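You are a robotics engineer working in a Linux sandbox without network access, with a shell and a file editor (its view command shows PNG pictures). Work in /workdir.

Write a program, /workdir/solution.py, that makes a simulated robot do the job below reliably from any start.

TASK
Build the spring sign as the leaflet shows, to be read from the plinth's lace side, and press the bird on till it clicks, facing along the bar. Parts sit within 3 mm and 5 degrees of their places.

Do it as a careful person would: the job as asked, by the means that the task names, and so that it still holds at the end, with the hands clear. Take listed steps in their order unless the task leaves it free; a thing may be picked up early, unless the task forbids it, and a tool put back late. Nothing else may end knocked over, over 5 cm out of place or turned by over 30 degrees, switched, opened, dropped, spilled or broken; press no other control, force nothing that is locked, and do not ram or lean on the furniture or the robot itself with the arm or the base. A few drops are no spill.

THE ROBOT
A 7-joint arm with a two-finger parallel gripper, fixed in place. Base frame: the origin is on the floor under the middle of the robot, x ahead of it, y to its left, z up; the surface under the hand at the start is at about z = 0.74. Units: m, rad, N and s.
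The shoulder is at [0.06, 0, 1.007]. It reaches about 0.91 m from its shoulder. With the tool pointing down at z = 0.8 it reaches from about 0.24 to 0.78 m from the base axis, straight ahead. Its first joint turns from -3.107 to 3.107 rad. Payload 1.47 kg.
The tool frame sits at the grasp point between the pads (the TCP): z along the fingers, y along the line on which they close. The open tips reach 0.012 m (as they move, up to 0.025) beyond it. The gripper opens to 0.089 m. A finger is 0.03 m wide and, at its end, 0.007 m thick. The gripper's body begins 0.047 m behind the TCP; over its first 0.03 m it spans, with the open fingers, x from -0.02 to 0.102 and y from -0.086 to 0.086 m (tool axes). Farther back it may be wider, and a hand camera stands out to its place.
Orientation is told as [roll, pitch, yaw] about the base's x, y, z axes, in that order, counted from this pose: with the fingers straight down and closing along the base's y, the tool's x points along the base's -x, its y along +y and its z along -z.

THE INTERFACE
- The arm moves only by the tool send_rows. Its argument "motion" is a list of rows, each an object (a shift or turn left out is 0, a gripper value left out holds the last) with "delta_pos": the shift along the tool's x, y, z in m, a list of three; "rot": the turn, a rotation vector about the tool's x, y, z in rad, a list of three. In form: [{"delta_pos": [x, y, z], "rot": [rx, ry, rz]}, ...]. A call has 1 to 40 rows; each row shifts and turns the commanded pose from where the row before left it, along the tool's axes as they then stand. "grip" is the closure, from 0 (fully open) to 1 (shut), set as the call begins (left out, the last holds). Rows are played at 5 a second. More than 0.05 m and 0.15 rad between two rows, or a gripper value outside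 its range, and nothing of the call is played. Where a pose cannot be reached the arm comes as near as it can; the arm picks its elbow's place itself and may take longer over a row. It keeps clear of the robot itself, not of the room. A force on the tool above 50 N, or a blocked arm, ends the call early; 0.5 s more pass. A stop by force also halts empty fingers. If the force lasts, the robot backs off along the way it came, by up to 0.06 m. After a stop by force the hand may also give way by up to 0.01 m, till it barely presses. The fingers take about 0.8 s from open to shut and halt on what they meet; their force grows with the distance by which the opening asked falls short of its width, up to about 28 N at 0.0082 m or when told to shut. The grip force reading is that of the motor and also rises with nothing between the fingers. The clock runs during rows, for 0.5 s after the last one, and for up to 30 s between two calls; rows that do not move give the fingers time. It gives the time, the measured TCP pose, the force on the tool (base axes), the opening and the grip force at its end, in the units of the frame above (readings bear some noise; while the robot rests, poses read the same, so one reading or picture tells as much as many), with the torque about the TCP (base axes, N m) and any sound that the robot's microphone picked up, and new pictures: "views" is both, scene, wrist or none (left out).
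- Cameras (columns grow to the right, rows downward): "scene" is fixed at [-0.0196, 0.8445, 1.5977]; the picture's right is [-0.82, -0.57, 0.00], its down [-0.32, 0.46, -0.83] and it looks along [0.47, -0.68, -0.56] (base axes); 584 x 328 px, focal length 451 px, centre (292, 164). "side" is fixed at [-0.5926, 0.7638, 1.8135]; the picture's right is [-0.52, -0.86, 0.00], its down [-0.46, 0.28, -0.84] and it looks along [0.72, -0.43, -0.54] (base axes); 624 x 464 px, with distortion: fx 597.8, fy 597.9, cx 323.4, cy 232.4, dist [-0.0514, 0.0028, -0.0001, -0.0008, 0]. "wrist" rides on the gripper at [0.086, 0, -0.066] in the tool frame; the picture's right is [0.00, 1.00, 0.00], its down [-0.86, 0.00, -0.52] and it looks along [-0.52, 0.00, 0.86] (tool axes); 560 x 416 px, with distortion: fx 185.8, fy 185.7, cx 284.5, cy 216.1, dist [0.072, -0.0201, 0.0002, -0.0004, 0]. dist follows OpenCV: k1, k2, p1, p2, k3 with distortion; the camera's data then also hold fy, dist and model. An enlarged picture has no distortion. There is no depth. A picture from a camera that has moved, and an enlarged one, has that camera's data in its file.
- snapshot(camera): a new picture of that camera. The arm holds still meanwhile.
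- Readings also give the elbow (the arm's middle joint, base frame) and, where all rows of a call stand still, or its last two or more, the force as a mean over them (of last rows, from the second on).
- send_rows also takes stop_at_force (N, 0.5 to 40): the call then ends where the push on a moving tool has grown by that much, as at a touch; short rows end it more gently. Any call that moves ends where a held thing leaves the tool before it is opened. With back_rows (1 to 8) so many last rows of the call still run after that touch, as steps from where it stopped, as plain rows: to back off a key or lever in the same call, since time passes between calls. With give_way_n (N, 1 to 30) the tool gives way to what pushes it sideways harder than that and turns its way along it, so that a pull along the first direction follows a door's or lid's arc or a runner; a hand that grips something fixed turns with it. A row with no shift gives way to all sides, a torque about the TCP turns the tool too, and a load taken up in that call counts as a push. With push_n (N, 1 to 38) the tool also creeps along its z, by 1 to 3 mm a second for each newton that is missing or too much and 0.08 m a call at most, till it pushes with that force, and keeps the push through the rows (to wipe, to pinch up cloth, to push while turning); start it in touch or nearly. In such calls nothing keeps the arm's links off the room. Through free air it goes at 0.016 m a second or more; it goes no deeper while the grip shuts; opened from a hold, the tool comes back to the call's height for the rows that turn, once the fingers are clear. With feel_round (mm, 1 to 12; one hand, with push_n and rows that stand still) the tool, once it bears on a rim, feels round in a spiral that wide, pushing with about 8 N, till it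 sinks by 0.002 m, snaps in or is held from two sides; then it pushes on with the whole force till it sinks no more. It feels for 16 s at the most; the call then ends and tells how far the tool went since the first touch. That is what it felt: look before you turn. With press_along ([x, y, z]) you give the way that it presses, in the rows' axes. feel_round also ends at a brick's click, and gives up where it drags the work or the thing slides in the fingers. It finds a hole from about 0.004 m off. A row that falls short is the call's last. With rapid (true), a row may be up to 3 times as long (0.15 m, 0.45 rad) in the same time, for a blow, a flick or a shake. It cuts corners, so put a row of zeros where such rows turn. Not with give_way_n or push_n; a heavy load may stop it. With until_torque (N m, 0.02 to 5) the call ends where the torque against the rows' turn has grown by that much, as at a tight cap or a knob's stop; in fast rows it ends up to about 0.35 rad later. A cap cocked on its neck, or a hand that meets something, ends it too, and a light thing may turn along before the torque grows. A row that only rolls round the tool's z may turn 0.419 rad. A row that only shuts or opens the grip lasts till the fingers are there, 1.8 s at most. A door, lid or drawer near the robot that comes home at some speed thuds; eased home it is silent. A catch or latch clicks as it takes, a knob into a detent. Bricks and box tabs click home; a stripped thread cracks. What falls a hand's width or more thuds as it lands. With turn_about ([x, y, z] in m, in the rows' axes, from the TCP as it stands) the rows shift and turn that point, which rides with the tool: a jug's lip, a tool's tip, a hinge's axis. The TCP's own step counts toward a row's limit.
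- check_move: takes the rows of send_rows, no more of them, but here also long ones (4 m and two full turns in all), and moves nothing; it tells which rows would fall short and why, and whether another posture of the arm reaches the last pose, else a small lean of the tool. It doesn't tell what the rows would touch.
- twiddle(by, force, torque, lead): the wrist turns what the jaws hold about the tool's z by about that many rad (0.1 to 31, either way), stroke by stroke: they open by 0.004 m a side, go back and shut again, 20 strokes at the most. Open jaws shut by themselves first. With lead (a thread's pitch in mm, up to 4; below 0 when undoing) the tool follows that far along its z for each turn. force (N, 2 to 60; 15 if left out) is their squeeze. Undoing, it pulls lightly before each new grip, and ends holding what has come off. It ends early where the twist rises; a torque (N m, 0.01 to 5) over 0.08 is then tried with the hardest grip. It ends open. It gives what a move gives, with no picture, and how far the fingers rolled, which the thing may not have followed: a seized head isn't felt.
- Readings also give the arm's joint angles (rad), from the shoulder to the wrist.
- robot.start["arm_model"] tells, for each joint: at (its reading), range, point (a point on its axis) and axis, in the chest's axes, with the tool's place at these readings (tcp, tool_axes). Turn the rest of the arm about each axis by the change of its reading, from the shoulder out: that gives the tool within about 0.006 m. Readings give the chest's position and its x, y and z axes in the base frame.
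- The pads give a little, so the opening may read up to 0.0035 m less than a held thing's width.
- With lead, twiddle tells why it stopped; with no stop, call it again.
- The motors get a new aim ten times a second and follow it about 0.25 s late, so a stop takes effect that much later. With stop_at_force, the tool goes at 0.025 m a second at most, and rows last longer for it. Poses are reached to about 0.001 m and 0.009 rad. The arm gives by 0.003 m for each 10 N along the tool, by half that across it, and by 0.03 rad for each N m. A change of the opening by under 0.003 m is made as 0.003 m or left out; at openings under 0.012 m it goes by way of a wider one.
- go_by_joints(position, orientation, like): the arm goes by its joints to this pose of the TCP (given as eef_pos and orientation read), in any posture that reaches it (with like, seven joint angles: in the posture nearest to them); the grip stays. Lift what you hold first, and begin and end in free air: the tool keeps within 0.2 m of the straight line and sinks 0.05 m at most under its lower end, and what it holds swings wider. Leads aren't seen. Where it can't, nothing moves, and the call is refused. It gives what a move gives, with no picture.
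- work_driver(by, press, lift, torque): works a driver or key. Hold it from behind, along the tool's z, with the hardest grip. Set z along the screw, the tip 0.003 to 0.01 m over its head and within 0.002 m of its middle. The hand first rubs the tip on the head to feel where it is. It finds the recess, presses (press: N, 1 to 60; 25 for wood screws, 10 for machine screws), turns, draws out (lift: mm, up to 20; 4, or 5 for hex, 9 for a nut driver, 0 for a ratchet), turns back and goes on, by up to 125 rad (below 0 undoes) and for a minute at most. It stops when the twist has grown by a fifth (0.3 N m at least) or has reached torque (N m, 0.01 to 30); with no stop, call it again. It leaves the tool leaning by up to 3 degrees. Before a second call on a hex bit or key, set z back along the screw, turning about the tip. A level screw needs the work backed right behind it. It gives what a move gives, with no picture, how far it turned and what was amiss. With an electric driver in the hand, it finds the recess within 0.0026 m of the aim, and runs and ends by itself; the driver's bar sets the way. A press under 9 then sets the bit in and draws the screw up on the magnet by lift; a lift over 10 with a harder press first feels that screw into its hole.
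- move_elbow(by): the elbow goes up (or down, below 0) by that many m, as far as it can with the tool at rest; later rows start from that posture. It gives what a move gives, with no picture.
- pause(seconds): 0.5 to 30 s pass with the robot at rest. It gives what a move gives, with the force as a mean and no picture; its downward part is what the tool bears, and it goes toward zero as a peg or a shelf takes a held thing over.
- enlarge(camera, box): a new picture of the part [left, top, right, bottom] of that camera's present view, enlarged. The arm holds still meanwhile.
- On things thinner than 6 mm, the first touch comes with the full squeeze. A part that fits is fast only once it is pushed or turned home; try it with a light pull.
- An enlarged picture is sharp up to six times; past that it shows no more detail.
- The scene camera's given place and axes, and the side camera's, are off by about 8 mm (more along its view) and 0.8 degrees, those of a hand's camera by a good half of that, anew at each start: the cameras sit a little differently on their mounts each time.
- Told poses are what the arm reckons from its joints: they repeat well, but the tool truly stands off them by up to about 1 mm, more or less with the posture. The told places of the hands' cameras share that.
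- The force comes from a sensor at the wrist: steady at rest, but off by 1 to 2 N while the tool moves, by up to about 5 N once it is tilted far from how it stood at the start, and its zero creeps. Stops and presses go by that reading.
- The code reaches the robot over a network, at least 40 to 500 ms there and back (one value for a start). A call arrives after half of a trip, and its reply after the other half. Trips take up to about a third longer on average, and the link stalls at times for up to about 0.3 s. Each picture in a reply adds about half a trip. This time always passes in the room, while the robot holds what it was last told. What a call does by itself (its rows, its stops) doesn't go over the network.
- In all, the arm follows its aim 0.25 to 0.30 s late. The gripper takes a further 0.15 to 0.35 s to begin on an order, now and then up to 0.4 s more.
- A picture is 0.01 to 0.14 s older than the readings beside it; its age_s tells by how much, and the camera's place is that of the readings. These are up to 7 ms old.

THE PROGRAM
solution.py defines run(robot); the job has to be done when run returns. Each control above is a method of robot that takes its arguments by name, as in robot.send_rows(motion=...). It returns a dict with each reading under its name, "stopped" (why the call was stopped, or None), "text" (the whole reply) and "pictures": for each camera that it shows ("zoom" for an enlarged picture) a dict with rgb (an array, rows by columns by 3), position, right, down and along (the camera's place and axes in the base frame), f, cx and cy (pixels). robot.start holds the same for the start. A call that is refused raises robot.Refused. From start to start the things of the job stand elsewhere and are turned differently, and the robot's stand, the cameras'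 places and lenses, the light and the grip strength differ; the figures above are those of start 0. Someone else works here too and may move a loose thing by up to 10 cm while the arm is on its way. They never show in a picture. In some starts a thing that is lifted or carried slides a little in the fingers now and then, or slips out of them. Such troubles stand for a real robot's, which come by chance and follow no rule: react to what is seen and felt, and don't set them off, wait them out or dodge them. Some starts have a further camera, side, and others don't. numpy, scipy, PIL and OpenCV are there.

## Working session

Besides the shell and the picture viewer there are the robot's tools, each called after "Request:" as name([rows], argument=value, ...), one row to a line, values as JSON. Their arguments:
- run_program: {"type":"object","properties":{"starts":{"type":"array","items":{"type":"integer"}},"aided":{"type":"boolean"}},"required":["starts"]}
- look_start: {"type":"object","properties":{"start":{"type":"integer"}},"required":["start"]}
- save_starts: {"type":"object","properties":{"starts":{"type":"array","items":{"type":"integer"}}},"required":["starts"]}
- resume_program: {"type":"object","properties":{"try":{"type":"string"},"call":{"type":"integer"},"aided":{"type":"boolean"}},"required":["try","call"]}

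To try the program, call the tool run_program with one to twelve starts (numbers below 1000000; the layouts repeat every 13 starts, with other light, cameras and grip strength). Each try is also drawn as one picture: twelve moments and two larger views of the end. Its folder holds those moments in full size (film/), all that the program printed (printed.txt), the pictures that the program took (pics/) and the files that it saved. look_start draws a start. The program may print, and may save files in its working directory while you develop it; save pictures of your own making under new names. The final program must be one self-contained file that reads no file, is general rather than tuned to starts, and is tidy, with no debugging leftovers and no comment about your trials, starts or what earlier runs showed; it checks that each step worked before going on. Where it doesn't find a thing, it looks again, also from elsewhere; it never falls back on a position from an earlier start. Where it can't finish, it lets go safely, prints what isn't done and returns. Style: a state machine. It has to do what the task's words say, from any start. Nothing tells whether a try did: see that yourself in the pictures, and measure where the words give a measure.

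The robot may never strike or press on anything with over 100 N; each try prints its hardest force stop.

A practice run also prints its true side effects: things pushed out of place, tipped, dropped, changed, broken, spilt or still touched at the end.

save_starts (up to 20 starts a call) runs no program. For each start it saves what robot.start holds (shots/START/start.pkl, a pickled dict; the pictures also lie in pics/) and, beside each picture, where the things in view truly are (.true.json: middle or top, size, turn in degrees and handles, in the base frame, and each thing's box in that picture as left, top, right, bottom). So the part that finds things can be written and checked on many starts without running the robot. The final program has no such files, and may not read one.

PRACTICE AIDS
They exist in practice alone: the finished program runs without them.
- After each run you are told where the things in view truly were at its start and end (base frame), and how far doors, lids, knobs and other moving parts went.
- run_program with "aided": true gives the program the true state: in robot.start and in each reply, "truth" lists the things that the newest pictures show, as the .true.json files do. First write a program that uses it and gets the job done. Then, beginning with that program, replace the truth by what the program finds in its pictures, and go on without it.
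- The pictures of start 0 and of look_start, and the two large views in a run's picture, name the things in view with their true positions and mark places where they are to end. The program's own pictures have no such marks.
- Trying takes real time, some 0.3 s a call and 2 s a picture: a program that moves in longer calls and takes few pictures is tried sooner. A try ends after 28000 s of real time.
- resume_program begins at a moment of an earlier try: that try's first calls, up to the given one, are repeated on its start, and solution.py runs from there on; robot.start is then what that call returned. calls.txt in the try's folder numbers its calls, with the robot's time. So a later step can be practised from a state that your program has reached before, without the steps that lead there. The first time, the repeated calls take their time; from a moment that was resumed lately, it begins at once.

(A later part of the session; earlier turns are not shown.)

```bash
cd /workdir && cat dev/d_view.py dev/e_find.py
```

```text
# ---------------------------------------------------------------- pictures

# Hue from, hue to (degrees) and least saturation of each colour, after white balance.
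COLOURS = {"pink": (315, 352, 0.22), "yellow": (39, 62, 0.52), "teal": (162, 198, 0.35),
           "purple": (248, 295, 0.25), "blue": (210, 238, 0.42), "red": (352, 12, 0.45),
           "green": (80, 150, 0.28), "orange": (8, 33, 0.55), "brown": (16, 31, 0.42)}


class Camera:
    """The wrist camera: where it sits on the tool, its lens and its colour cast."""

    def __init__(self, picture, tool):
        axes = Rotation.from_matrix(np.array([picture[k] for k in ("right", "down", "along")]).T).as_matrix()
        self.mount = inv(tool) @ frame(picture["position"], axes)
        self.size = np.array(picture["rgb"].shape[1::-1])
        self.K = np.array([[picture["f"], 0, picture["cx"]], [0, picture.get("fy", picture["f"]), picture["cy"]],
                           [0, 0, 1]], float)
        self.dist = np.array(picture.get("dist", np.zeros(5)), float)
        self.gains = np.ones(3, np.float32)

    def pixels(self, tool, X):
        """Where the points show in the plain picture."""
        Y = apply(inv(tool @ self.mount), X)
        Y = np.clip(Y / np.maximum(Y[:, 2:], MM), -1.7, 1.7) * (1, 1, 0) + UP
        return cv2.projectPoints(Y, np.zeros(3), np.zeros(3), self.K, self.dist)[0][:, 0]

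    def balance(self, rgb):
        """Take the colour cast from the greyish pixels of a picture."""
        pixels = cv2.blur(rgb, (5, 5)).reshape(-1, 3).astype(np.float32)
        pixels = pixels[(pixels.min(1) > 40) & (pixels.max(1) < 240)]
        tint = pixels / pixels.mean(1, keepdims=True)
        cast = np.ones(3)
        for spread in (0.25, 0.12, 0.06):
            cast = np.median(tint[np.abs(tint - cast).max(1) < spread], 0)
        self.gains = (1 / cast).astype(np.float32)


class View:
    """An enlarged wrist picture, with the tool's pose and opening at the time."""

    def __init__(self, picture, tool, opening, camera):
        self.raw, self.tool, self.opening, self.camera = picture["rgb"], tool, opening, camera
        self.hand = hand_in_view(opening)
        self.f, self.centre = picture["f"], np.array([picture["cx"], picture["cy"]]) - 0.5
        self.size = np.array(self.raw.shape[1::-1])
        self.masks = {}

    @property
    def pose(self):
        return self.tool @ self.camera.mount

    @cached_property
    def rgb(self):
        return cv2.GaussianBlur(self.raw.astype(np.float32) * self.camera.gains, (0, 0), 0.7)

    @cached_property
    def hsv(self):
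        return cv2.cvtColor(self.rgb, cv2.COLOR_RGB2HSV).transpose(2, 0, 1)

    @cached_property
    def clear_of_hand(self):
        return cv2.dilate(self.outline(self.hand.prisms, self.tool), np.ones((3, 3))) == 0

    def mask(self, colour):
        """The pixels of that colour."""
        if colour not in self.masks:
            hue, saturation, value = self.hsv
            if colour == "white":
                ground = np.percentile(value[self.clear_of_hand], 25)
                found = (saturation < 0.18) & (value > min(1.6 * ground, 200))
            else:
                first, last, least = COLOURS[colour]
                found = ((hue - first) % 360 <= (last - first) % 360) & (saturation > least) & (value > 30)
            self.masks[colour] = found & self.clear_of_hand
        return self.masks[colour]

    def flatten(self, Y):
        return Y[..., :2] / np.maximum(Y[..., 2:], 5 * MM) * self.f + self.centre

    def project(self, X):
        return self.flatten(apply(inv(self.pose), X))

    def on_level(self, U, z):
        """Where the rays through the pixels meet the level z."""
        pose, U = self.pose, np.atleast_2d(U)
        rays = np.c_[(U - self.centre) / self.f, np.ones(len(U))] @ pose[:3, :3].T
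        return pose[:3, 3] + rays * (z - pose[2, 3]) / np.minimum(rays[:, 2:], -0.01)

    def pixel_size(self, point):
        return max(apply(inv(self.pose), point)[2], 5 * MM) / self.f

    def within(self, U, margin=0):
        return ((U >= margin) & (U <= self.size - 1 - margin)).all(-1)

    def sample(self, image, U):
        U = np.float32(U).reshape(len(U), -1, 2)
        return cv2.remap(image, U[..., 0], U[..., 1], cv2.INTER_LINEAR, borderMode=cv2.BORDER_REPLICATE)

    def hidden(self, X, others):
        """Which points the hand or the other things (shape and pose) hide."""
        eye, hit = self.pose[:3, 3], np.zeros(len(X), bool)
        for shape, pose in [(self.hand, self.tool), *others]:
            back = inv(pose)
            hit |= shape.hides(apply(back, X), apply(back, eye))
        return hit

    def covered(self, bodies):
        """The pixels that the things (shape and pose) cover."""
        sheet = np.zeros(self.size[::-1], np.uint8)
        for shape, pose in bodies:
            sheet |= self.outline(shape.hull.prisms, pose)
        return cv2.dilate(sheet, np.ones((3, 3))) > 0

    def outline(self, prisms, pose):
        """The pixels that the prisms cover at that pose."""
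        sheet = np.zeros(self.size[::-1], np.uint8)
        T = inv(self.pose) @ pose
        eye = inv(T)[:3, 3]
        for prism in prisms:
            walls = np.int32(self.flatten(apply(T, prism.walls)).clip(-9000, 9000) * 8)
            cap = 3 if (eye - prism.box[:3, 3]) @ prism.axes[:3, 2] > 0 else 0
            cv2.fillPoly(sheet, np.split(walls[:, cap].copy(), prism.splits), 1, shift=3)
            for wall in walls[((eye - prism.walls[:, 0]) * prism.normals).sum(1) > 0]:
                cv2.fillConvexPoly(sheet, wall, 1, shift=3)
        return sheet


# ---------------------------------------------------------------- fitting a shape to the edges in pictures

ON_TABLE = np.array([10 * MM, 10 * MM, 0.05 * MM, 0.001, 0.001, 0.2])
ANYWHERE = np.array([10 * MM, 10 * MM, 10 * MM, 0.2, 0.2, 0.2])
HELD_LOOSELY = np.array([4 * MM, 0.5 * MM, 4 * MM, 0.01, 0.08, 0.01])
HELD_STILL = np.array([0.2 * MM, 0.2 * MM, 0.2 * MM, 0.003, 0.003, 0.003])
MOUNT_DOUBT = np.array([8 * MM] * 3 + [0.015] * 3)
POSTURE_DOUBT = np.array([0.2 * MM] * 3 + [0.0006] * 3)


def match_edges(view, shape, pose, reach, others):
    """For the shape's visible edge points, the nearest strong edge of the picture across them."""
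    X, tangent, outline = shape.edges_seen(apply(inv(pose), view.pose[:3, 3]))
    U = view.project(apply(pose, X))
    along = view.project(apply(pose, X + 0.1 * MM * tangent)) - U
    pixel = view.pixel_size(apply(pose, shape.middle))
    keep = view.within(U, 4) & (np.linalg.norm(along, axis=1) > 0.01 * MM / pixel)
    keep[keep] = ~view.hidden(apply(pose, X[keep]), others)
    X, U, along, outline = X[keep], U[keep], unit(along[keep]), outline[keep]
    across = along[:, ::-1] * (1, -1)
    if not len(X):
        return X, U, across, outline, np.zeros(0)
    width = max(reach / pixel, 2.0)
    s = np.arange(-np.ceil(width) - 1, np.ceil(width) + 1.1, 0.5)
    line = U[:, None] + s[:, None] * across[:, None]
    profile = sum(view.sample(view.rgb, line + k * along[:, None]) for k in (-1.5, 0, 1.5)) / 3
    step = np.linalg.norm(profile[:, 2:] - profile[:, :-2], axis=2)
    peaks = step[:, 1:-1] * (step[:, 1:-1] >= step[:, 2:]) * (step[:, 1:-1] > step[:, :-2])
    i, j = np.arange(len(U)), (np.sqrt(peaks) * np.exp(-0.5 * (s[2:-2] / width) ** 2)).argmax(1)
    a, b, c = step[i, j], step[i, j + 1], step[i, j + 2]
    offset = s[j + 2] + 0.25 * np.clip((a - c) / (a - 2 * b + c - 1e-9), -1, 1)
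    return X, U + offset[:, None] * across, across, outline, np.clip((peaks[i, j] - 3) / 9, 0, 1)


def fit(shape, pose, views, doubt, reaches=(3, 2, 1, 0.6), others=(), axes=np.eye(3), mount_doubt=None):
    """Move the shape onto the pictures' edges.  Gives its pose, and the share of its edges that were met.

    doubt is how far it may move along and about the axes; reaches (mm) is how far each round searches.
    With mount_doubt the camera's mount is corrected as well.
    """
    camera, mount = views[0].camera, views[0].camera.mount
    pivot = frame(apply(pose, shape.middle), axes)
    local = inv(pivot) @ pose
    spread = np.r_[doubt, np.full(6, 1e-9) if mount_doubt is None else mount_doubt,
                   np.tile(POSTURE_DOUBT * (1 if len(views) > 1 else 1e-6), len(views))]
    x, size = np.zeros(len(spread)), np.repeat([1, shape.radius / 2], 3)
    free = (doubt * size > 0.2 * (doubt * size).max()) / size
    for reach in reaches:
        matches = [match_edges(view, shape, pose, reach * MM, others) for view in views]
        for _ in range(4):
            H, b = np.diag(spread ** -2.0), x / spread ** 2
            met, sought = np.eye(6), np.eye(6)
            for k, (view, (X, U, across, outline, strength)) in enumerate(zip(views, matches)):
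                if len(X) < 8:
                    continue
                eye = view.pose @ nudge(x[12 + 6 * k:18 + 6 * k])
                W = apply(pose, X)
                Y = apply(inv(eye), W)
                pixel = Y[:, 2] / view.f
                miss = ((view.flatten(Y) - U) * across).sum(1) * pixel
                g = np.c_[across, -(across * Y[:, :2]).sum(1) / Y[:, 2]]
                gp = g @ eye[:3, :3].T @ axes
                J = np.zeros((len(X), len(x)))
                J[:, :6] = np.c_[gp, np.cross(apply(inv(pivot), W) - x[:3], gp)]
                J[:, 6:12] = J[:, 12 + 6 * k:18 + 6 * k] = -np.c_[g, np.cross(Y, g)]
                scale = np.maximum(reach * MM / 3, 0.5 * pixel)
                weight = strength * np.where(outline, 1, 0.5) / (1 + (miss / scale) ** 2)
                weight /= (0.1 * MM + 0.3 * pixel) ** 2 * max(1, len(X) / 100)
                H += J.T @ (J * weight[:, None])
                b += J.T @ (miss * weight)
                good = np.minimum(2 * strength, 1) * (np.abs(miss) < np.maximum(0.5 * MM, pixel))
                pull = J[:, :6] * free * np.where(outline, 1, 0.55)[:, None]
                met += pull.T @ (pull * good[:, None])
                sought += pull.T @ pull
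            x -= np.linalg.solve(H, b)
            pose = pivot @ nudge(x[:6]) @ local
            camera.mount = mount if mount_doubt is None else mount @ nudge(x[6:12])
    worst = np.linalg.eigvals(np.linalg.solve(sought, met)).real.min()
    return pose, (worst + (np.trace(met) - 6) / max(np.trace(sought) - 6, 15)) / 2 * (np.trace(sought) > 11)


def fit_from(shape, poses, views, doubt, enough=0.93, **more):
    """The best fit out of several first guesses."""
    best = None, -1.0
    for pose in poses:
        trial = fit(shape, pose, views, doubt, **more)
        if trial[1] > best[1] + 0.01:
            best = trial
        if best[1] > enough:
            break
    return best


# ---------------------------------------------------------------- finding things

class Thing:
    """Something on the table: its shape, the ways it can rest, and where it was last seen."""

    def __init__(self, name, shape, colours, rests=(np.eye(4),), likenesses=(np.eye(4),), heart=None):
        self.name, self.shape, self.rests = name, shape, rests
        self.likenesses = likenesses    # turns that leave it looking the same
        self.painted = {c: [p for p in shape.prisms if p.colour == c] for c in colours}
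        painted = [p.box[:3, 3] for prisms in self.painted.values() for p in prisms]
        self.heart = np.mean(painted or [shape.middle], 0) if heart is None else np.array(heart)
        self.pose, self.fitted = None, False

    @property
    def body(self):
        return self.shape, self.pose

    def resting(self, rest, yaw, spot, level):
        """Its pose at rest on the level, with its heart over the spot."""
        pose = turned(z=yaw) @ rest
        lowest = apply(pose, self.shape.corners)[:, 2].min()
        return shifted(pose, np.r_[spot[:2] - apply(pose, self.heart)[:2], level - lowest])


class Window(View):
    """A small square out of a view, round a point, with the pixels of some colours marked."""

    SIZE = 110

    def __init__(self, view, point, radius, colours, others):
        middle = view.project(point)
        stretch = np.sqrt(1 + ((middle - view.centre) ** 2).sum() / view.f ** 2)
        scale = self.SIZE / 2 * view.pixel_size(point) / (radius * stretch)
        corner = self.SIZE / 2 - scale * middle
        cx, cy = corner + scale * view.centre + 0.5
        blank = np.zeros((self.SIZE, self.SIZE, 3), np.uint8)
        super().__init__({"rgb": blank, "f": view.f * scale, "cx": cx, "cy": cy}, view.tool, view.opening, view.camera)

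        def cut(mask):
            return cv2.warpAffine(np.float32(mask), np.c_[scale * np.eye(2), corner], (self.SIZE, self.SIZE)) > 0.5

        self.usable = cut(view.clear_of_hand)
        self.masks = {colour: cut(view.mask(colour)) for colour in colours}
        self.untaken = self.usable & ~self.covered(others)
        self.trust = np.where(self.untaken, 1.0, 0.4) * self.usable
        self.ring = np.ones((2 * int(np.clip(7 * MM / self.pixel_size(point), 2, 7)) + 1,) * 2, np.uint8)


def likeness(thing, pose, windows):
    """How well the thing's outline at that pose matches the coloured pixels, from 0 to 1."""
    hit = miss = 0.0
    for window in windows:
        for colour, prisms in thing.painted.items():
            inside, mask = window.outline(prisms, pose), window.mask(colour)
            around = cv2.dilate(inside, window.ring) > inside
            hit += window.trust[(inside > 0) & mask].sum()
            miss += window.trust[(inside > 0) & ~mask].sum() + np.count_nonzero(around & mask & window.untaken)
    return hit / (hit + miss + 30)


def centred(thing, pose, windows):
    """The pose, shifted so that its outline's centre falls on that of the coloured pixels."""
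    prisms, shifts = sum(thing.painted.values(), []), []
    for window in windows:
        inside = window.outline(prisms, pose)
        near = cv2.dilate(inside, window.ring, iterations=3) > 0
        mask = np.any([window.mask(colour) for colour in thing.painted], 0)
        a, b = (cv2.moments(np.uint8(m & window.untaken), True) for m in (inside > 0, mask & near))
        if min(a["m00"], b["m00"]) > 20:
            ends = window.on_level([(m["m10"] / m["m00"], m["m01"] / m["m00"]) for m in (a, b)],
                                   apply(pose, thing.heart)[2])
            shifts.append(ends[1] - ends[0])
    return shifted(pose, np.median(shifts, 0)) if shifts else pose


def climb(thing, pose, windows, steps, moves):
    """Shift and turn the pose, in ever smaller steps, for as long as its likeness grows."""
    best = likeness(thing, pose, windows)
    for step in steps:
        for _ in range(12):
            before = best
            for move in moves:
                for sign in (1, -1):
                    pivot = frame(apply(pose, thing.heart))
                    trial = pivot @ nudge(sign * step * move) @ inv(pivot) @ pose
                    score = likeness(thing, trial, windows)
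                    if score > best:
                        best, pose = score, trial
                        break
            if best == before:
                break
    return best, pose


class Table:
    """The table top: its level, and its outline as the largest grey patch of each view."""

    def __init__(self, views, level):
        self.level, points = level, []
        for view in views:
            grey = (view.hsv[1] < 0.2) & ~view.mask("white") & view.clear_of_hand
            grey = cv2.morphologyEx(np.uint8(grey), cv2.MORPH_OPEN, np.ones((7, 7)))
            patches = cv2.findContours(grey, cv2.RETR_EXTERNAL, cv2.CHAIN_APPROX_SIMPLE)[0]
            points.append(view.on_level(max(patches, key=cv2.contourArea)[:, 0], level)[:, :2])
        self.outline = cv2.convexHull(np.float32(np.vstack(points) / MM))

    def margin(self, point):
        """How far inside the edge the point lies."""
        return cv2.pointPolygonTest(self.outline, (point[0] / MM, point[1] / MM), True) * MM


def seeds(thing, rest, views, others, table):
    """The likeliest points for the thing's heart, from the blobs of its colours."""
    height = apply(thing.resting(rest, 0, np.zeros(2), table.level), thing.heart)[2]
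    least = 0.25 * min(np.prod(np.sort(2 * p.half)[:2]) for p in sum(thing.painted.values(), []))
    masks = [np.uint8(np.any([v.mask(c) for c in thing.painted], 0) & ~v.covered(others)) for v in views]
    points = []
    for view, mask in zip(views, masks):
        _, _, stats, centres = cv2.connectedComponentsWithStats(cv2.morphologyEx(mask, cv2.MORPH_CLOSE, np.ones((3, 3))))
        for area, point in zip(stats[1:, 4], view.on_level(centres[1:], height)):
            sized = least < area * view.pixel_size(point) ** 2 < 8 * thing.shape.radius ** 2
            if sized and table.margin(point) > -20 * MM:
                points.append(point)

    def backing(point):
        total = 0.0
        for view, mask in zip(views, masks):
            (u, v), r = view.project(point), 0.3 * thing.shape.radius / view.pixel_size(point)
            patch = mask[max(int(v - r), 0):max(int(v + r) + 1, 0), max(int(u - r), 0):max(int(u + r) + 1, 0)]
            total += np.sqrt(patch.sum()) / (2 * r + 1) if view.within(np.array([u, v])) else 0.3
        return total

    chosen = []
    for point in sorted(points, key=backing, reverse=True):
        if all(np.linalg.norm(point - other) > 0.4 * thing.shape.radius for other in chosen):
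            chosen.append(point)
    return chosen[:4]


def windows_at(thing, point, views, others):
    return [Window(view, point, 1.25 * thing.shape.radius + 12 * MM, thing.painted, others)
            for view in views if view.within(view.project(point), -0.6 * thing.shape.radius / view.pixel_size(point))]


def search(thing, views, others, table, rests=None):
    """The poses at rest that explain the pictures, as (score, pose), the best first."""
    found = []
    for rest in thing.rests if rests is None else rests:
        spread = np.linalg.norm(apply(rest, thing.shape.corners - thing.heart)[:, :2], axis=1).max()
        count = max(24, int(2 * np.pi * spread / (18 * MM)))
        for seed in seeds(thing, rest, views, others, table):
            windows = windows_at(thing, seed, views, others)
            poses = [centred(thing, thing.resting(rest, 2 * np.pi * k / count, seed, table.level), windows)
                     for k in range(count)]
            scores = np.array([likeness(thing, pose, windows) for pose in poses])
            peaks = np.flatnonzero((scores >= np.roll(scores, 1)) & (scores >= np.roll(scores, -1)))
            found += [(scores[k], poses[k], spread, windows) for k in peaks
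                      if table.margin(apply(poses[k], thing.shape.middle)) > -20 * MM]
    ranked = []
    for _, pose, spread, windows in sorted(found, key=lambda entry: -entry[0])[:6]:
        moves = np.eye(6)[[0, 1, 5]] * [[1], [1], [1 / spread]]
        step = max(0.7 * MM, spread / 80)
        _, pose = climb(thing, pose, windows, step * np.array([4, 2, 1]), moves)
        pose, support = fit(thing.shape, pose, views, ON_TABLE, step / MM * np.array([4, 3, 2, 1.2]), others)
        ranked.append((likeness(thing, pose, windows) * support, pose))
    return sorted(ranked, key=lambda entry: -entry[0])


def slips(thing, held, views):
    """Likely poses of a held thing: as it was, then as it may have slid or swung between the pads."""
    tool = views[0].tool
    yield tool @ held
    pad = frame((tip_of(views[0].opening) - 15 * MM) * UP)
    down = unit(-tool[2, :3] * (1, 0, 1))
    poses = [tool @ pad @ nudge(np.r_[(drop * down + side * np.cross(down, (0, 1, 0))) * MM, 0, swing * DEG, 0])
             @ inv(pad) @ held for drop in range(-4, 21, 4) for side in range(-8, 9, 4) for swing in range(-24, 25, 8)]
    windows = windows_at(thing, apply(tool @ held, thing.heart), views[:1], [])
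    moves = np.array([np.r_[tool[:3, 0], 0, 0, 0], np.r_[tool[:3, 2], 0, 0, 0],
                      np.r_[0, 0, 0, tool[:3, 1] / thing.shape.radius]])
    for pose in sorted(poses, key=lambda pose: -likeness(thing, pose, windows))[:4]:
        yield climb(thing, pose, windows, (2 * MM, MM), moves)[1]
    for drop in (4, 8, 12):
        yield shifted(tool @ held, drop * MM * tool[:3, :3] @ down)


def fit_held(thing, held, views):
    """A held thing's pose, and its support: where it was, unless the views clearly show that it has slid."""
    tool = views[0].tool
    still = fit(thing.shape, tool @ held, views, HELD_STILL, (2, 1, 0.6), axes=tool[:3, :3])
    if still[1] > 0.88:
        return still
    slid = fit_from(thing.shape, slips(thing, held, views), views, HELD_LOOSELY, 0.9, axes=tool[:3, :3])
    return slid if slid[1] > still[1] + 0.08 else still


def same_pose(thing, a, b, distance, angle):
    for turn in thing.likenesses:
        gap = apart(a @ frame(thing.heart), b @ turn @ frame(thing.heart))
        if gap[0] < distance and gap[1] < angle:
            return True
    return False


def find_plinth(views, level):
    """The plinth's top, by matching its pattern of slots to each view laid flat."""
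    cell, origin = 3 * MM, np.array([0.15, -0.7])
    grid = np.stack(np.meshgrid(np.arange(300), np.arange(467)), -1) * cell + origin
    points = np.c_[grid.reshape(-1, 2), np.full(grid.size // 2, level + PLINTH_TOP)]
    pattern = np.full((141, 141), 0.35, np.float32)
    for k, loop in enumerate(PLINTH.prisms[0].loops):
        cv2.fillPoly(pattern, [np.int32((loop / cell + 70) * 8)], float(k == 0), shift=3)
    pattern, best = cv2.GaussianBlur(pattern[56:85, 8:133], (0, 0), 0.8), (0.0, None, None)
    for view in views:
        U = view.project(points).reshape(grid.shape)
        flat = view.sample(np.log(view.rgb.mean(2) + 10), U)
        flat[~view.within(U)] = np.median(flat)
        for yaw in range(-180, 0, 2):
            spin = cv2.getRotationMatrix2D((150, 233), yaw, 1) + [[0, 0, 100], [0, 0, 17]]
            spun = cv2.warpAffine(flat, spin, (500, 500), borderValue=float(np.median(flat[::9, ::9])))
            _, score, _, corner = cv2.minMaxLoc(cv2.matchTemplate(spun, pattern, cv2.TM_CCOEFF_NORMED))
            if score > best[0]:
                x, y = cv2.invertAffineTransform(spin) @ (corner[0] + 62, corner[1] + 14, 1) * cell + origin
                best = score, flat_frame(x, y, level, yaw * DEG), view
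    return best


def lace_share(pose, views):
    """How much of the plinth's face at -y is lace, in the views that face it; None if none does."""
    X = apply(pose, np.array([(x, -33, z) for x in range(-165, 166, 3) for z in range(6, 28, 3)]) * MM)
    shares = []
    for view in views:
        U = view.project(X)
        if unit(apply(inv(pose), view.pose[:3, 3]))[1] < -0.3 and view.within(U).mean() > 0.7:
            hue, saturation, _ = view.sample(view.hsv.transpose(1, 2, 0), U[view.within(U)])[:, 0].T
            shares.append(np.mean((hue > 160) & (hue < 205) & (saturation > 0.15)))
    return max(shares, default=None)
```

```bash
cd /workdir && cat dev/f_arm.py dev/g_plan.py
```

```text
# ---------------------------------------------------------------- the arm

FINGERS_DOWN = np.diag([-1.0, 1.0, -1.0])
SHOULDER = np.array([0.06, 0.0, 1.007])
WRIST_REACH = 0.642
WRIST_HALF = np.array([0.09, 0.05, 0.055])
GIVE = 0.3 * MM    # along the tool, for each newton


def tool_axes(heading, tilt=0.0):
    """The tool's axes with the camera toward the heading and the fingers tilted that way."""
    return rot((0, 0, heading + np.pi)) @ FINGERS_DOWN @ rot((0, tilt, 0))


def lean_and_heading(tool):
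    """The level turn that leans the tool from straight down, and its heading without that lean."""
    z = tool[:3, 2]
    lean = unit(np.cross(-UP, z)) * np.arccos(np.clip(-z[2], -1, 1))
    return lean, yaw_of(rot(-lean) @ tool[:3, :3])


def bearing_of(point):
    return np.arctan2(point[..., 1] - SHOULDER[1], point[..., 0] - SHOULDER[0])


def wrist_links(tools):
    """For each tool pose, about where the wrist's link lies (a frame) and how far its joint is from the shoulder."""
    z = tools[:, :3, 2]
    root = tools[:, :3, 3] - 0.247 * z
    inward = 0.85 * unit((SHOULDER - root) * (1, 1, 0)) - 0.5 * UP
    side = unit(inward - (inward * z).sum(1, keepdims=True) * z)
    links = np.tile(np.eye(4), (len(tools), 1, 1))
    links[:, :3] = np.stack([side, np.cross(z, side), z, root + 0.038 * side], -1)
    return links, np.linalg.norm(root + 0.076 * side - SHOULDER, axis=1)


class Kinematics:
    """The arm's joints, from the model that the robot gives."""

    def __init__(self, start):
        model, axes, origin = start["arm_model"], np.array(start["chest axes"]).T, start["chest position"]
        self.zero, self.range = np.array(model["at"]), np.array(model["range"])
        self.points, self.axes = np.array(model["point"]) @ axes.T + origin, unit(np.array(model["axis"]) @ axes.T)
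        self.tool = frame(axes @ model["tcp"] + origin,
                          Rotation.from_matrix(axes @ np.array(model["tool_axes"]).T).as_matrix())

    def forward(self, joints):
        T, points, axes = np.eye(4), [], []
        for point, axis, angle in zip(self.points, self.axes, joints - self.zero):
            points.append(apply(T, point))
            axes.append(T[:3, :3] @ axis)
            R = rot(axis * angle)
            T = T @ frame(point - R @ point, R)
        return T @ self.tool, np.array(points), np.array(axes)

    def elbow(self, joints):
        return self.forward(joints)[1][3]

    def solve(self, tool, joints):
        """Joint angles near the given ones that reach the pose, or None."""
        joints = np.array(joints, float)
        low, high = self.range[:, 0] + 0.04, self.range[:, 1] - 0.04
        for _ in range(60):
            T, points, axes = self.forward(joints)
            error = np.r_[tool[:3, 3] - T[:3, 3], 0.3 * rotvec(tool[:3, :3] @ T[:3, :3].T)]
            if np.linalg.norm(error) < 0.3 * MM:
                return joints
            J = np.r_[np.cross(axes, T[:3, 3] - points).T, 0.3 * axes.T]
            ease = np.where((joints < low + 0.01) | (joints > high - 0.01), 0.01, [1, 1, 0.3, 1, 1, 1, 1])
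            step = ease * (J.T @ np.linalg.solve(J * ease @ J.T + 1e-4 * np.eye(6), error))
            joints = np.clip(joints + step * min(1, 0.3 / np.abs(step).max()), low, high)
        return None

    def posture(self, tool):
        """Joint angles for the pose with the elbow up, or None."""
        bearing = bearing_of(tool[:3, 3])
        roll = wrap(bearing - lean_and_heading(tool)[1])
        return self.solve(tool, [bearing, 0.3, 0, 1.5, 0, 1.2, np.clip(roll, -2.9, 2.9)])


class Trouble(Exception):
    """A step didn't go as it should."""


class Arm:
    """The robot's calls, in terms of tool poses in the base frame."""

    def __init__(self, robot):
        self.robot, self.kinematics = robot, Kinematics(robot.start)
        self.take(robot.start)
        self.camera = Camera(robot.start["pictures"]["wrist"], self.tool)

    def take(self, reply):
        axes = Rotation.from_euler("xyz", reply["orientation"]).as_matrix() @ FINGERS_DOWN
        self.tool, self.joints = frame(reply["eef_pos"], axes), np.array(reply["joint angles"])
        self.opening = reply["grip_width"]
        self.force, self.torque = np.array(reply["wrist_force"]), np.array(reply["wrist_torque"])
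        self.stopped, self.told = reply.get("stopped") or "", reply.get("text", "")

    def send(self, rows, **options):
        """Play the rows.  Any stop is trouble, but for a touch that was asked for."""
        self.take(self.robot.send_rows(motion=rows, **options))
        if "left the tool" in self.stopped or self.stopped and not {"stop_at_force", "push_n"} & set(options):
            raise Trouble(self.stopped.split(";")[0])

    def follow(self, poses, **options):
        """Pass through the poses, a row for each, till a touch ends the move."""
        steps = [inv(a) @ b for a, b in zip([self.tool, *poses], poses)]
        rows = [{"delta_pos": step[:3, 3].tolist(), "rot": rotvec(step[:3, :3]).tolist()} for step in steps]
        for first in range(0, len(rows), 40):
            self.send(rows[first:first + 40], **options)
            if self.stopped:
                break

    def glide(self, goal, pace=20 * MM, **options):
        """Go straight to the pose, by that much a row at most."""
        distance, angle = apart(self.tool, goal)
        count = int(max(distance / pace, angle / 0.1)) + 1
        self.follow([blend(self.tool, goal, (k + 1) / count) for k in range(count)], **options)

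    def touch(self, goal, force, pace=4 * MM):
        """Go straight toward the pose.  True if the tool met something on the way."""
        self.glide(goal, pace, stop_at_force=force)
        return bool(self.stopped)

    def settle(self, goal, points=np.zeros((1, 3)), tolerance=0.5 * MM):
        """Correct the pose till those points of the tool are where the goal has them."""
        for attempt in range(6):
            miss = np.linalg.norm((apply(self.tool, points) - apply(goal, points)) * (1, 1, 0.3), axis=1).max()
            if miss < tolerance * (1 + 0.1 * attempt) and apart(self.tool, goal)[1] < 0.012:
                break
            self.glide(goal if attempt < 2 else blend(self.tool, goal, 0.6), 10 * MM)

    def open_to(self, opening):
        self.send([{}], grip=float(np.clip(1 - opening / FULL_OPENING, 0, 1)))

    def wait(self, seconds=0.5):
        self.take(self.robot.pause(seconds=seconds))

    def twist(self):
        """How far the joints are from the usual posture for this pose, and that posture."""
        usual = self.kinematics.posture(self.tool)
        return (0.0, None) if usual is None else (np.abs(usual - self.joints).max(), usual)

    def elbow_up(self):
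        """Bring the elbow back over the arm if it has swung out."""
        twist, usual = self.twist()
        if twist and np.linalg.norm(self.kinematics.elbow(usual) - self.kinematics.elbow(self.joints)) > 0.07:
            self.take(self.robot.move_elbow(by=0.3))

    def unwind(self):
        """In free air, bring all joints back to the usual posture."""
        self.elbow_up()
        twist, usual = self.twist()
        if twist > 0.4:
            angles = Rotation.from_matrix(self.tool[:3, :3] @ FINGERS_DOWN).as_euler("xyz")
            with suppress(self.robot.Refused):
                self.take(self.robot.go_by_joints(position=self.tool[:3, 3].tolist(), orientation=angles.tolist(),
                                                  like=usual.tolist()))
            self.wait()

    def press(self, force, rows=5, **options):
        """Push straight down with that force."""
        self.send([{}] * rows, push_n=force, press_along=(-self.tool[2, :3]).tolist(), **options)

    def ease_off(self, idle):
        """Draw back by as much as the arm has given, so that it bears about the idle force again."""
        excess = self.force[2] - idle[2] - 1.5
        if excess > 1.5:
            self.glide(raised(self.tool, excess * GIVE), 3 * MM)

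    def look(self, points=None):
        """A picture from where the hand is: the whole view, or enlarged round the points."""
        size = self.camera.size
        corner, span = np.zeros(2), size
        if points is not None:
            U = np.clip(self.camera.pixels(self.tool, points), 0, size)
            span = size * np.clip(((np.ptp(U, axis=0) + 12) / size).max(), 1 / 5, 1)
            corner = np.clip((U.min(0) + U.max(0) - span) / 2, 0, size - span)
        reply = self.robot.enlarge(camera="wrist", box=[int(v) for v in (*corner, *(corner + span))])
        return View(reply["pictures"]["zoom"], self.tool, self.opening, self.camera)


# ---------------------------------------------------------------- keeping clear

FAR_APART = 40 * MM


def box_gaps(boxes, halves, bodies):
    """For each row of boxes (frames, and half sizes), its least gap to the things (shape and pose)."""
    gaps = np.full(len(boxes), FAR_APART)
    if not len(boxes) or not bodies:
        return gaps
    others = np.concatenate([pose @ shape.boxes for shape, pose in bodies])
    sizes = np.concatenate([shape.halves for shape, _ in bodies])
    offsets = np.einsum("knmi,mij->knmj", boxes[:, :, None, :3, 3] - others[:, :3, 3], others[:, :3, :3], optimize=True)
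    rough = np.linalg.norm(np.maximum(np.abs(offsets) - sizes, 0), axis=3) - np.linalg.norm(halves, axis=1)[:, None]
    k, n, m = np.nonzero(rough < FAR_APART)
    own = boxes[k, n, :3, :3].transpose(0, 2, 1) @ others[m, :3, :3]
    fixed = np.broadcast_to(np.eye(3), own.shape)
    crossed = np.cross(own[:, :, None], fixed[:, None]).reshape(-1, 9, 3)
    lines = unit(np.concatenate([own, fixed, crossed + 1e-6], 1))
    between = (np.abs(lines @ offsets[k, n, m, :, None]) - np.abs(lines) @ sizes[m, :, None]
               - np.abs(lines @ own.transpose(0, 2, 1)) @ halves[n, :, None])
    np.minimum.at(gaps, k, between.max(axis=(1, 2), initial=-1))
    return gaps


def lowest_points(boxes, halves):
    return (boxes[..., 2, 3] - (np.abs(boxes[..., 2, :3]) * halves).sum(-1)).min(-1)


def hand_boxes(tools, opening, load=None):
    """The boxes of the hand, the wrist and the load (its shape, and its pose in the tool) at each tool pose."""
    hand, tools = hand_shape(opening), np.asarray(tools)
    boxes, halves = [tools[:, None] @ hand.boxes, wrist_links(tools)[0][:, None]], [hand.halves, [WRIST_HALF]]
    if load:
        boxes.append(tools[:, None] @ load[1] @ load[0].boxes)
        halves.append(load[0].halves)
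    return np.concatenate(boxes, 1), np.concatenate(halves)


def within_reach(tool):
    """The pose, drawn in toward the shoulder as far as the arm needs."""
    while wrist_links(tool[None])[1][0] > WRIST_REACH - 5 * MM:
        tool = shifted(tool, 5 * MM * unit((SHOULDER - tool[:3, 3]) * (1, 1, 0.3)))
    return tool


def swept(start, goal, spin):
    """Row poses from start to goal, with the heading turning by spin."""
    (lean, heading), (last_lean, _) = lean_and_heading(start), lean_and_heading(goal)
    count = int(max(apart(start, goal)[0] / (30 * MM), (abs(spin) + np.linalg.norm(last_lean - lean)) / 0.12)) + 1
    return [frame(start[:3, 3] + s * (goal[:3, 3] - start[:3, 3]),
                  rot(lean + s * (last_lean - lean)) @ tool_axes(heading + s * spin))
            for s in np.arange(1, count + 1) / count]


def route(arm, goal, bodies, floor, load=None):
    """Row poses up, across and down to the goal, as low as is clear of the things and the floor; or None."""
    start = arm.tool
    turn = wrap(lean_and_heading(goal)[1] - lean_and_heading(start)[1])
    roll = arm.joints[6] + bearing_of(goal[:3, 3]) - bearing_of(start[:3, 3])
    spins = sorted(turn + 2 * np.pi * np.array([-1, 0, 1]), key=lambda s: max(abs(roll - s), 3.0) + 0.01 * abs(s))
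    for spin in spins[:2]:
        for height in np.arange(min(start[2, 3], goal[2, 3]), 1.2, 25 * MM):
            a, b = (within_reach(raised(T, height - T[2, 3])) if height > T[2, 3] else T for T in (start, goal))
            rising, across, sinking = swept(start, a, 0), swept(a, b, spin), swept(b, goal, 0)
            boxes, halves = hand_boxes([a] + across, arm.opening, load)
            if lowest_points(boxes, halves).min() < floor or box_gaps(boxes, halves, bodies).min() < 18 * MM:
                continue
            joints, poses = arm.joints, rising * (a is not start) + across + sinking * (b is not goal)
            for pose in poses:
                before, joints = joints, arm.kinematics.solve(pose, joints)
                if joints is None or np.abs(joints - before).max() > 0.7:
                    break
            else:
                return poses
            break
    return None


def viewpoint(arm, point, direction, distance, bodies, floor, hiders):
    """A tool pose whose camera sees the point from about that direction, or None."""
    ways = np.array([UP] + [rot((0, 0, a * DEG)) @ rot((0, b * DEG, 0)) @ UP
                            for a in range(0, 360, 20) for b in (15, 30, 45)])
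    ways = ways[[not any(shape.hides(apply(inv(pose), [point]), apply(inv(pose), point + distance * way))[0]
                         for shape, pose in hiders) for way in ways]]
    outward, heading, mount = bearing_of(point), lean_and_heading(arm.tool)[1], arm.camera.mount
    options = []
    for turn in np.arange(-120, 121, 30) * DEG:
        for tilt in (0, 0.3, 0.6):
            R = tool_axes(outward + turn, tilt)
            for way in ways:
                x, y, z = -way @ R @ mount[:3, :3]
                if abs(x) < 0.6 * z and -0.7 * z < y < 0.1 * z:
                    place = point + distance * way - R @ mount[:3, 3]
                    cost = (3 * np.linalg.norm(way - direction) + 0.1 * abs(turn) + 0.3 * abs(x)
                            + 0.15 * abs(wrap(outward + turn - heading)) + 20 * max(abs(place[1]) - 0.45, 0))
                    options.append((cost, frame(place, R)))
    tools = np.array([tool for _, tool in sorted(options, key=lambda option: option[0])]).reshape(-1, 4, 4)
    boxes, halves = hand_boxes(tools, arm.opening)
    free = (wrist_links(tools)[1] < WRIST_REACH - 10 * MM) & (lowest_points(boxes, halves) > floor)
    tools = tools[free][box_gaps(boxes[free], halves, bodies) > 25 * MM]
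    return next((tool for tool in tools[:30] if arm.kinematics.posture(tool) is not None), None)


# ---------------------------------------------------------------- grasps

HALF_TURNS = [np.eye(4), turned(z=np.pi)]
X_AXIS, Y_AXIS = np.eye(3)[:2]


class Grasp:
    """Where the tool sits in a part's frame, the part's width there, and how poor a hold that is.

    final is the added cost of fitting the part with this grasp, None if it only serves for moving it.
    A slanted grasp comes in askew, and the pads tip the part as they close.
    """

    def __init__(self, tool, width, opening, cost, final):
        self.tool, self.width, self.opening, self.cost, self.final = tool, width, opening, cost, final
        self.entry = tool

    def slanted(self, angle):
        pivot = frame((tip_of(self.width) - 8 * MM) * UP)
        other = Grasp(self.tool, self.width, self.opening + 6 * MM, self.cost + 8 * abs(angle), self.final)
        other.entry = self.tool @ pivot @ turned(x=angle) @ inv(pivot)
        return other


def pinches(closing, width, bearing, angles, floors=(), least=0.4, final=None, cost=0.0, gap=9, down=-UP):
    """Grasps that close along an axis of the part, with the fingers leaning from down by each of the angles.

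    The pads cover as much of the bearing points as they can (that share at least) and stay off the
    floors, given as (normal, offset).  final gives the cost of fitting from the angle and the camera's side.
    """
    across, grasps = np.abs(np.cross(closing, down)), []
    shifts = np.array([(a, b) for a in np.arange(-24, 25) for b in np.arange(-20, 30, 0.5)])
    for angle in angles:
        z = np.sin(angle * DEG) * across + np.cos(angle * DEG) * down
        x = np.cross(closing, z)
        tips = bearing.mean(0) + shifts @ [x, z]
        for normal, offset in floors:
            tips = tips[tips @ normal - 16 * abs(x @ normal) - (width / 2 + 7) * abs(closing @ normal) >= offset]
        sideways, back = np.abs((tips @ x)[:, None] - bearing @ x), (tips @ z)[:, None] - bearing @ z
        cover = np.clip(np.minimum(16 - sideways, np.minimum(back, 41 - back)) / 4, 0, 1).mean(1)
        if len(tips) and cover.max() >= least:
            tip = tips[np.argmax(cover - 1e-4 * (back.mean(1) + sideways.mean(1)))]
            for side in (1, -1):
                tool = frame(tip * MM - tip_of(width * MM) * z, np.c_[side * x, side * closing, z])
                grasps.append(Grasp(tool, width * MM, (width + 2 * gap) * MM, cost + 0.5 * (1 - cover.max()),
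                                    final and final(angle, np.sign(side * x @ across))))
    return grasps


def patch(axis, u0, u1, z0, z1):
    """Points (mm) of a rectangle in the plane of that axis and z."""
    return np.array([u * axis + z * UP for u in np.linspace(u0, u1, 7) for z in np.linspace(z0, z1, 7)])


def floor_of(shape, rest, margin=2.2):
    """The table as a floor in the frame of a part that rests that way."""
    return rest[2, :3], (shape.corners @ rest[2, :3]).min() / MM + margin


class Part(Thing):
    """A thing to be fitted: its place on the plinth, how deep it sinks there, and how it can be held."""

    def __init__(self, name, shape, colours, rests, place, sink, grasps, likenesses=(np.eye(4),), details=()):
        super().__init__(name, shape, colours, rests, likenesses)
        self.place, self.sink, self.grasps = place, sink, grasps
        self.details = details    # small features that need a picture of their own
        self.picks = 0


def letter_part(name, slot):
    shape, tulip = LETTERS[name], name == "tulip"
    rests = [np.eye(4), turned(x=93.6 * DEG), turned(x=-93.6 * DEG), turned(y=90 * DEG), turned(y=-90 * DEG)]
    standing, back, face, right, left = (floor_of(shape, rest) for rest in rests)
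    figure, base = patch(X_AXIS, -12, 12, 43, 76), patch(Y_AXIS, -9, 9, 1, 19)
    leans = range(-50, 51, 5)

    def final(angle, side):
        return 0.03 * abs(angle) if side > 0 and abs(angle) <= 15 else None

    high = pinches(Y_AXIS, 12, patch(X_AXIS, -10, 10, 68, 80), leans, cost=0.4, gap=10)
    high += pinches(X_AXIS, 28 if tulip else 42, patch(Y_AXIS, -4, 4, *((72, 80) if tulip else (61, 71))), leans, cost=0.5)
    grasps = pinches(Y_AXIS, 12, figure, leans, final=final, gap=10) + high
    grasps += [grasp.slanted(sign * 10 * DEG) for grasp in high for sign in (1, -1)]
    grasps += pinches(X_AXIS, 44, base, leans, [standing], 0.2, cost=0.3)
    for sign, side, flat in ((1, right, face), (-1, left, back)):
        grasps += pinches(Y_AXIS, 12, figure, sign * np.arange(30, 121, 10), [side], cost=0.1)
        grasps += pinches(X_AXIS, 44, base, sign * np.arange(25, 71, 5), [standing, flat], 0.08, cost=0.3)
        grasps += pinches(X_AXIS, 44, base, sign * np.arange(50, 131, 10), [flat], 0.2, cost=0.3)
    place = frame((SLOT_X[slot], 0, PLINTH_TOP - SLOT_DEPTH))
    return Part(name, shape, [p.colour for p in shape.prisms[:-1]], rests, place, SLOT_DEPTH, grasps,
                HALF_TURNS if tulip else HALF_TURNS[:1])


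def post_part(name, hole):
    rests = [np.eye(4), turned(y=90 * DEG)]
    top, lying = patch(X_AXIS, 0, 0, 92, 119), [floor_of(POST, rests[1], 1.7)]
    grasps = pinches(Y_AXIS, 12, top, range(-45, 46, 5), final=lambda angle, side: 0.01 * abs(angle))
    grasps += pinches(Y_AXIS, 12, top, range(30, 71, 5), lying, 0.08, lambda angle, side: 0.01 * angle, 0.3)
    grasps += pinches(Y_AXIS, 12, patch(X_AXIS, 0, 0, 50, 70), range(50, 131, 10), lying, 0.08)
    ends = [np.eye(4), frame(POST_LENGTH * UP) @ turned(x=np.pi)]
    likenesses = [end @ turned(z=a * DEG) for end in ends for a in range(0, 360, 15)]
    place = frame((HOLE_X[hole], 0, PLINTH_TOP - HOLE_DEPTH))
    return Part(name, POST, ["white"], rests, place, HOLE_DEPTH, grasps, likenesses, [POST_TOP])


def bar_part():
    grasps = []
    for cost, low in ((0.0, 10), (0.15, 18), (0.4, 25), (1.0, 30)):
        grasps += pinches(Y_AXIS, 22, patch(X_AXIS, -10, 10, low, 35), (-15, 0, 15), cost=cost, gap=6,
                          final=lambda angle, side: 0.03 * abs(angle))
    grasps += [grasp.slanted(angle * DEG) for grasp in grasps for angle in (-14, -7, 7, 14)]
    place = frame((0, 0, PLINTH_TOP - HOLE_DEPTH + POST_LENGTH - BAR_HOLE_DEPTH))
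    return Part("bar", BAR, ["white"], [np.eye(4)], place, BAR_HOLE_DEPTH, grasps, HALF_TURNS, [PEG])


def bird_part(bar):
    rests = [np.eye(4), turned(x=99 * DEG), turned(x=-99 * DEG)]
    beak_and_tail = np.array([(0, -2, 36), (0, 2, 36), (0, -4, 39.5), (0, 4, 39.5)])
    head_and_foot = np.array([(x, y, 22.25) for x in (6, 10, 14) for y in (-3, 0, 3)])
    grasps = pinches(Y_AXIS, 12, patch(X_AXIS, -10, 12, 17, 36), range(-40, 41, 10), [(UP, 14)], gap=10,
                     final=lambda angle, side: (0.0 if side > 0 else 0.2) if angle == 0 else None)
    for sign, rest in ((-1, rests[1]), (1, rests[2])):
        floor = [floor_of(BIRD, rest, 1.7)]
        grasps += pinches(X_AXIS, 55, beak_and_tail, sign * np.arange(25, 141, 5), floor, 0.2, cost=0.3, gap=7)
        grasps += pinches(rest[1, :3].round(6) * sign, 44.5, head_and_foot, range(-45, 46, 5), floor, 0.2,
                          cost=0.8, gap=8, down=-rest[2, :3])
    return Part("bird", BIRD, ["orange"], rests, raised(bar.place, BAR_HEIGHT), PEG_HEIGHT, grasps)


# ---------------------------------------------------------------- choosing the next move of a part

REGRASP_COST = 3.0
LIFT = 50 * MM


def tool_costs(tools, grasp_width, opening, bodies, level):
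    """How awkward each tool pose is for taking or leaving a part from above; infinite where it can't be."""
    z = tools[:, :3, 2]
    tilt = np.arccos(np.clip(-z[:, 2], -1, 1))
    outward = unit((tools[:, :3, 3] - SHOULDER) * (1, 1, 0))
    inward = np.maximum(-(z * outward).sum(1), 0)
    stretch = np.maximum(wrist_links(tools)[1], wrist_links(tools + frame(LIFT * UP) - np.eye(4))[1])
    costs = (0.4 * tilt ** 2 + 2 * inward + 15 * np.maximum(stretch - 0.615, 0) + 10 * np.maximum(0.3 - stretch, 0)
             + 0.3 * ((tools[:, :3, 0] * outward).sum(1) < -0.95))
    usable = np.flatnonzero((tilt < 68 * DEG) & (inward < 0.45) & (stretch < WRIST_REACH) & (stretch > 0.24))
    usable = usable[lowest_points(*hand_boxes(tools[usable], grasp_width)) > level + 1.2 * MM]
    gaps = np.full(len(tools), -1.0)
    gaps[usable] = FAR_APART
    for height in (0, LIFT / 2, LIFT):
        boxes, halves = hand_boxes(tools[usable] + frame(height * UP) - np.eye(4), opening)
        gaps[usable] = np.minimum(gaps[usable], box_gaps(boxes, halves, bodies))
        usable = usable[gaps[usable] > 1.5 * MM]
    return np.where(gaps > 1.5 * MM, costs + 2.5 * np.maximum(1 - gaps / (12 * MM), 0) ** 2, np.inf)


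def grasp_costs(part, poses, bodies, level, wanted=None, taking=False):
    """The cost of each of the part's grasps (columns) at each of the poses (rows)."""
    costs = np.full((len(poses), len(part.grasps)), np.inf)
    chosen = [k for k in range(len(part.grasps)) if wanted is None or wanted[k]]
    for width, opening in {(part.grasps[k].width, part.grasps[k].opening) for k in chosen}:
        group = [k for k in chosen if part.grasps[k].width == width and part.grasps[k].opening == opening]
        held = np.array([part.grasps[k].entry if taking else part.grasps[k].tool for k in group])
        for first in range(0, len(poses), 12):
            tools = (np.array(poses[first:first + 12])[:, None] @ held).reshape(-1, 4, 4)
            costs[first:first + 12, group] = tool_costs(tools, width, opening, bodies, level).reshape(-1, len(group))
    return costs + [grasp.cost for grasp in part.grasps]


def free_spots(near, bodies, table, count=3):
    """Roomy spots on the table within easy reach, those near the given point first."""
    spots = np.array([(x, y, table.level + 20 * MM) for x in np.arange(0.34, 0.66, 0.02)
                      for y in np.arange(-0.44, 0.45, 0.02)])
    spots = spots[[table.margin(spot) > 90 * MM and 0.36 < np.hypot(*(spot - SHOULDER)[:2]) < 0.64 for spot in spots]]
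    room = np.full(len(spots), 0.12)
    for shape, pose in bodies:
        local = apply(inv(pose), spots)
        room = np.minimum(room, np.linalg.norm(local - np.clip(local, shape.lo, shape.hi), axis=1))
    chosen = []
    for k in np.argsort(0.08 * np.linalg.norm(spots - near, axis=1) - room):
        if room[k] > 45 * MM and all(np.linalg.norm(spots[k] - spot) > 0.12 for spot in chosen):
            chosen.append(spots[k])
    return chosen[:count]


def roomy(part, poses, bodies, table):
    """Those of the poses at which the part is well on the table and clear of the things."""
    gaps = box_gaps(np.array(poses).reshape(-1, 1, 4, 4) @ part.shape.boxes, part.shape.halves, bodies)
    return [pose for pose, gap in zip(poses, gaps) if gap > 15 * MM
            and min(map(table.margin, apply(pose, [part.shape.lo, part.shape.hi]))) > 30 * MM]


def rest_poses(part, rests, bodies, table):
    """Poses in which the part may be set down on the way."""
    choices = product(free_spots(part.pose[:3, 3], bodies, table), rests, np.arange(0, 360, 30) * DEG)
    return roomy(part, [part.resting(rest, yaw, spot, table.level) for spot, rest, yaw in choices], bodies, table)


class Move:
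    """Take the part at one pose with a grasp, and leave it at another; final if that is its place."""

    def __init__(self, grasp, start, end, final):
        self.grasp, self.start, self.end, self.final = grasp, start, end, final


def cheapest_move(part, starts, taking, ends, leaving, places, kinematics):
    """The move of least cost that the arm can reach, or None.  The first few ends are the part's places."""
    while np.isfinite(total := taking.min(0) + leaving.min(0, initial=np.inf)).any():
        g = total.argmin()
        i, j, grasp = taking[:, g].argmin(), leaving[:, g].argmin(), part.grasps[g]
        if kinematics.posture(starts[i] @ grasp.entry) is None:
            taking[i, g] = np.inf
        elif kinematics.posture(ends[j] @ grasp.tool) is None:
            leaving[j, g] = np.inf
        else:
            note("cost", None, total[g])
            return Move(grasp, starts[i], ends[j], j < places)
    return None


def plan_move(part, place, bodies, table, kinematics):
    """The first move of the cheapest way to the place, setting the part down between grasps if need be."""
    starts = [part.pose @ turn for turn in part.likenesses]
    places = [place @ turn for turn in part.likenesses if turn[2, 2] > 0]
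    final = np.array([np.inf if grasp.final is None else grasp.final for grasp in part.grasps])
    taking = grasp_costs(part, starts, bodies, table.level, taking=True)
    ends, leaving = places, grasp_costs(part, places, bodies, table.level, np.isfinite(final)) + final
    if (taking.min(0) + leaving.min(0)).min() > REGRASP_COST:
        stops = rest_poses(part, part.rests[1:] if part.shape is POST else part.rests, bodies, table)
        onward = leaving.min(0)
        square = np.array([grasp.entry is grasp.tool for grasp in part.grasps])
        at_stops = grasp_costs(part, stops, bodies, table.level, square | np.isfinite(taking.min(0)))
        for _ in range(3):
            by_stop = at_stops + (at_stops + onward)[:, square].min(1, keepdims=True) + REGRASP_COST
            onward = np.minimum(onward, by_stop.min(0, initial=np.inf))
        ends, leaving = places + stops, np.vstack([leaving, by_stop])
    return cheapest_move(part, starts, taking, ends, leaving, len(places), kinematics)


def plan_shift(part, bodies, later, table, kinematics):
    """A short move that keeps the part easy to take once the things stand as they will later; None if needless."""
    offsets = sorted(product(range(-60, 61, 30), range(-70, 71, 10)), key=lambda xy: np.hypot(*xy))
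    stops = roomy(part, [part.pose @ frame((x * MM, y * MM, 0)) for x, y in offsets], bodies, table)
    here, *there = grasp_costs(part, [part.pose, *stops], later, table.level, taking=True).min(1)
    if here < min(there, default=np.inf) + 1.0:
        return None
    taking = grasp_costs(part, [part.pose], bodies, table.level, taking=True)
    leaving = grasp_costs(part, stops, bodies, table.level, np.isfinite(taking[0]))
    leaving += np.array([[cost + 4 * apart(part.pose, stop)[0]] for cost, stop in zip(there, stops)]).reshape(-1, 1)
    return cheapest_move(part, [part.pose], taking, stops, leaving, 0, kinematics)


def plan_leaving(grasp, held, ends, bodies, level, kinematics):
    """The best of the poses to leave a part at, as it really sits in the fingers; or None."""
    tools = np.array(ends).reshape(-1, 4, 4) @ inv(held)
    costs = tool_costs(tools, grasp.width, grasp.opening, bodies, level)
    return next((ends[k] for k in np.argsort(costs)
                 if np.isfinite(costs[k]) and kinematics.posture(tools[k]) is not None), None)
```

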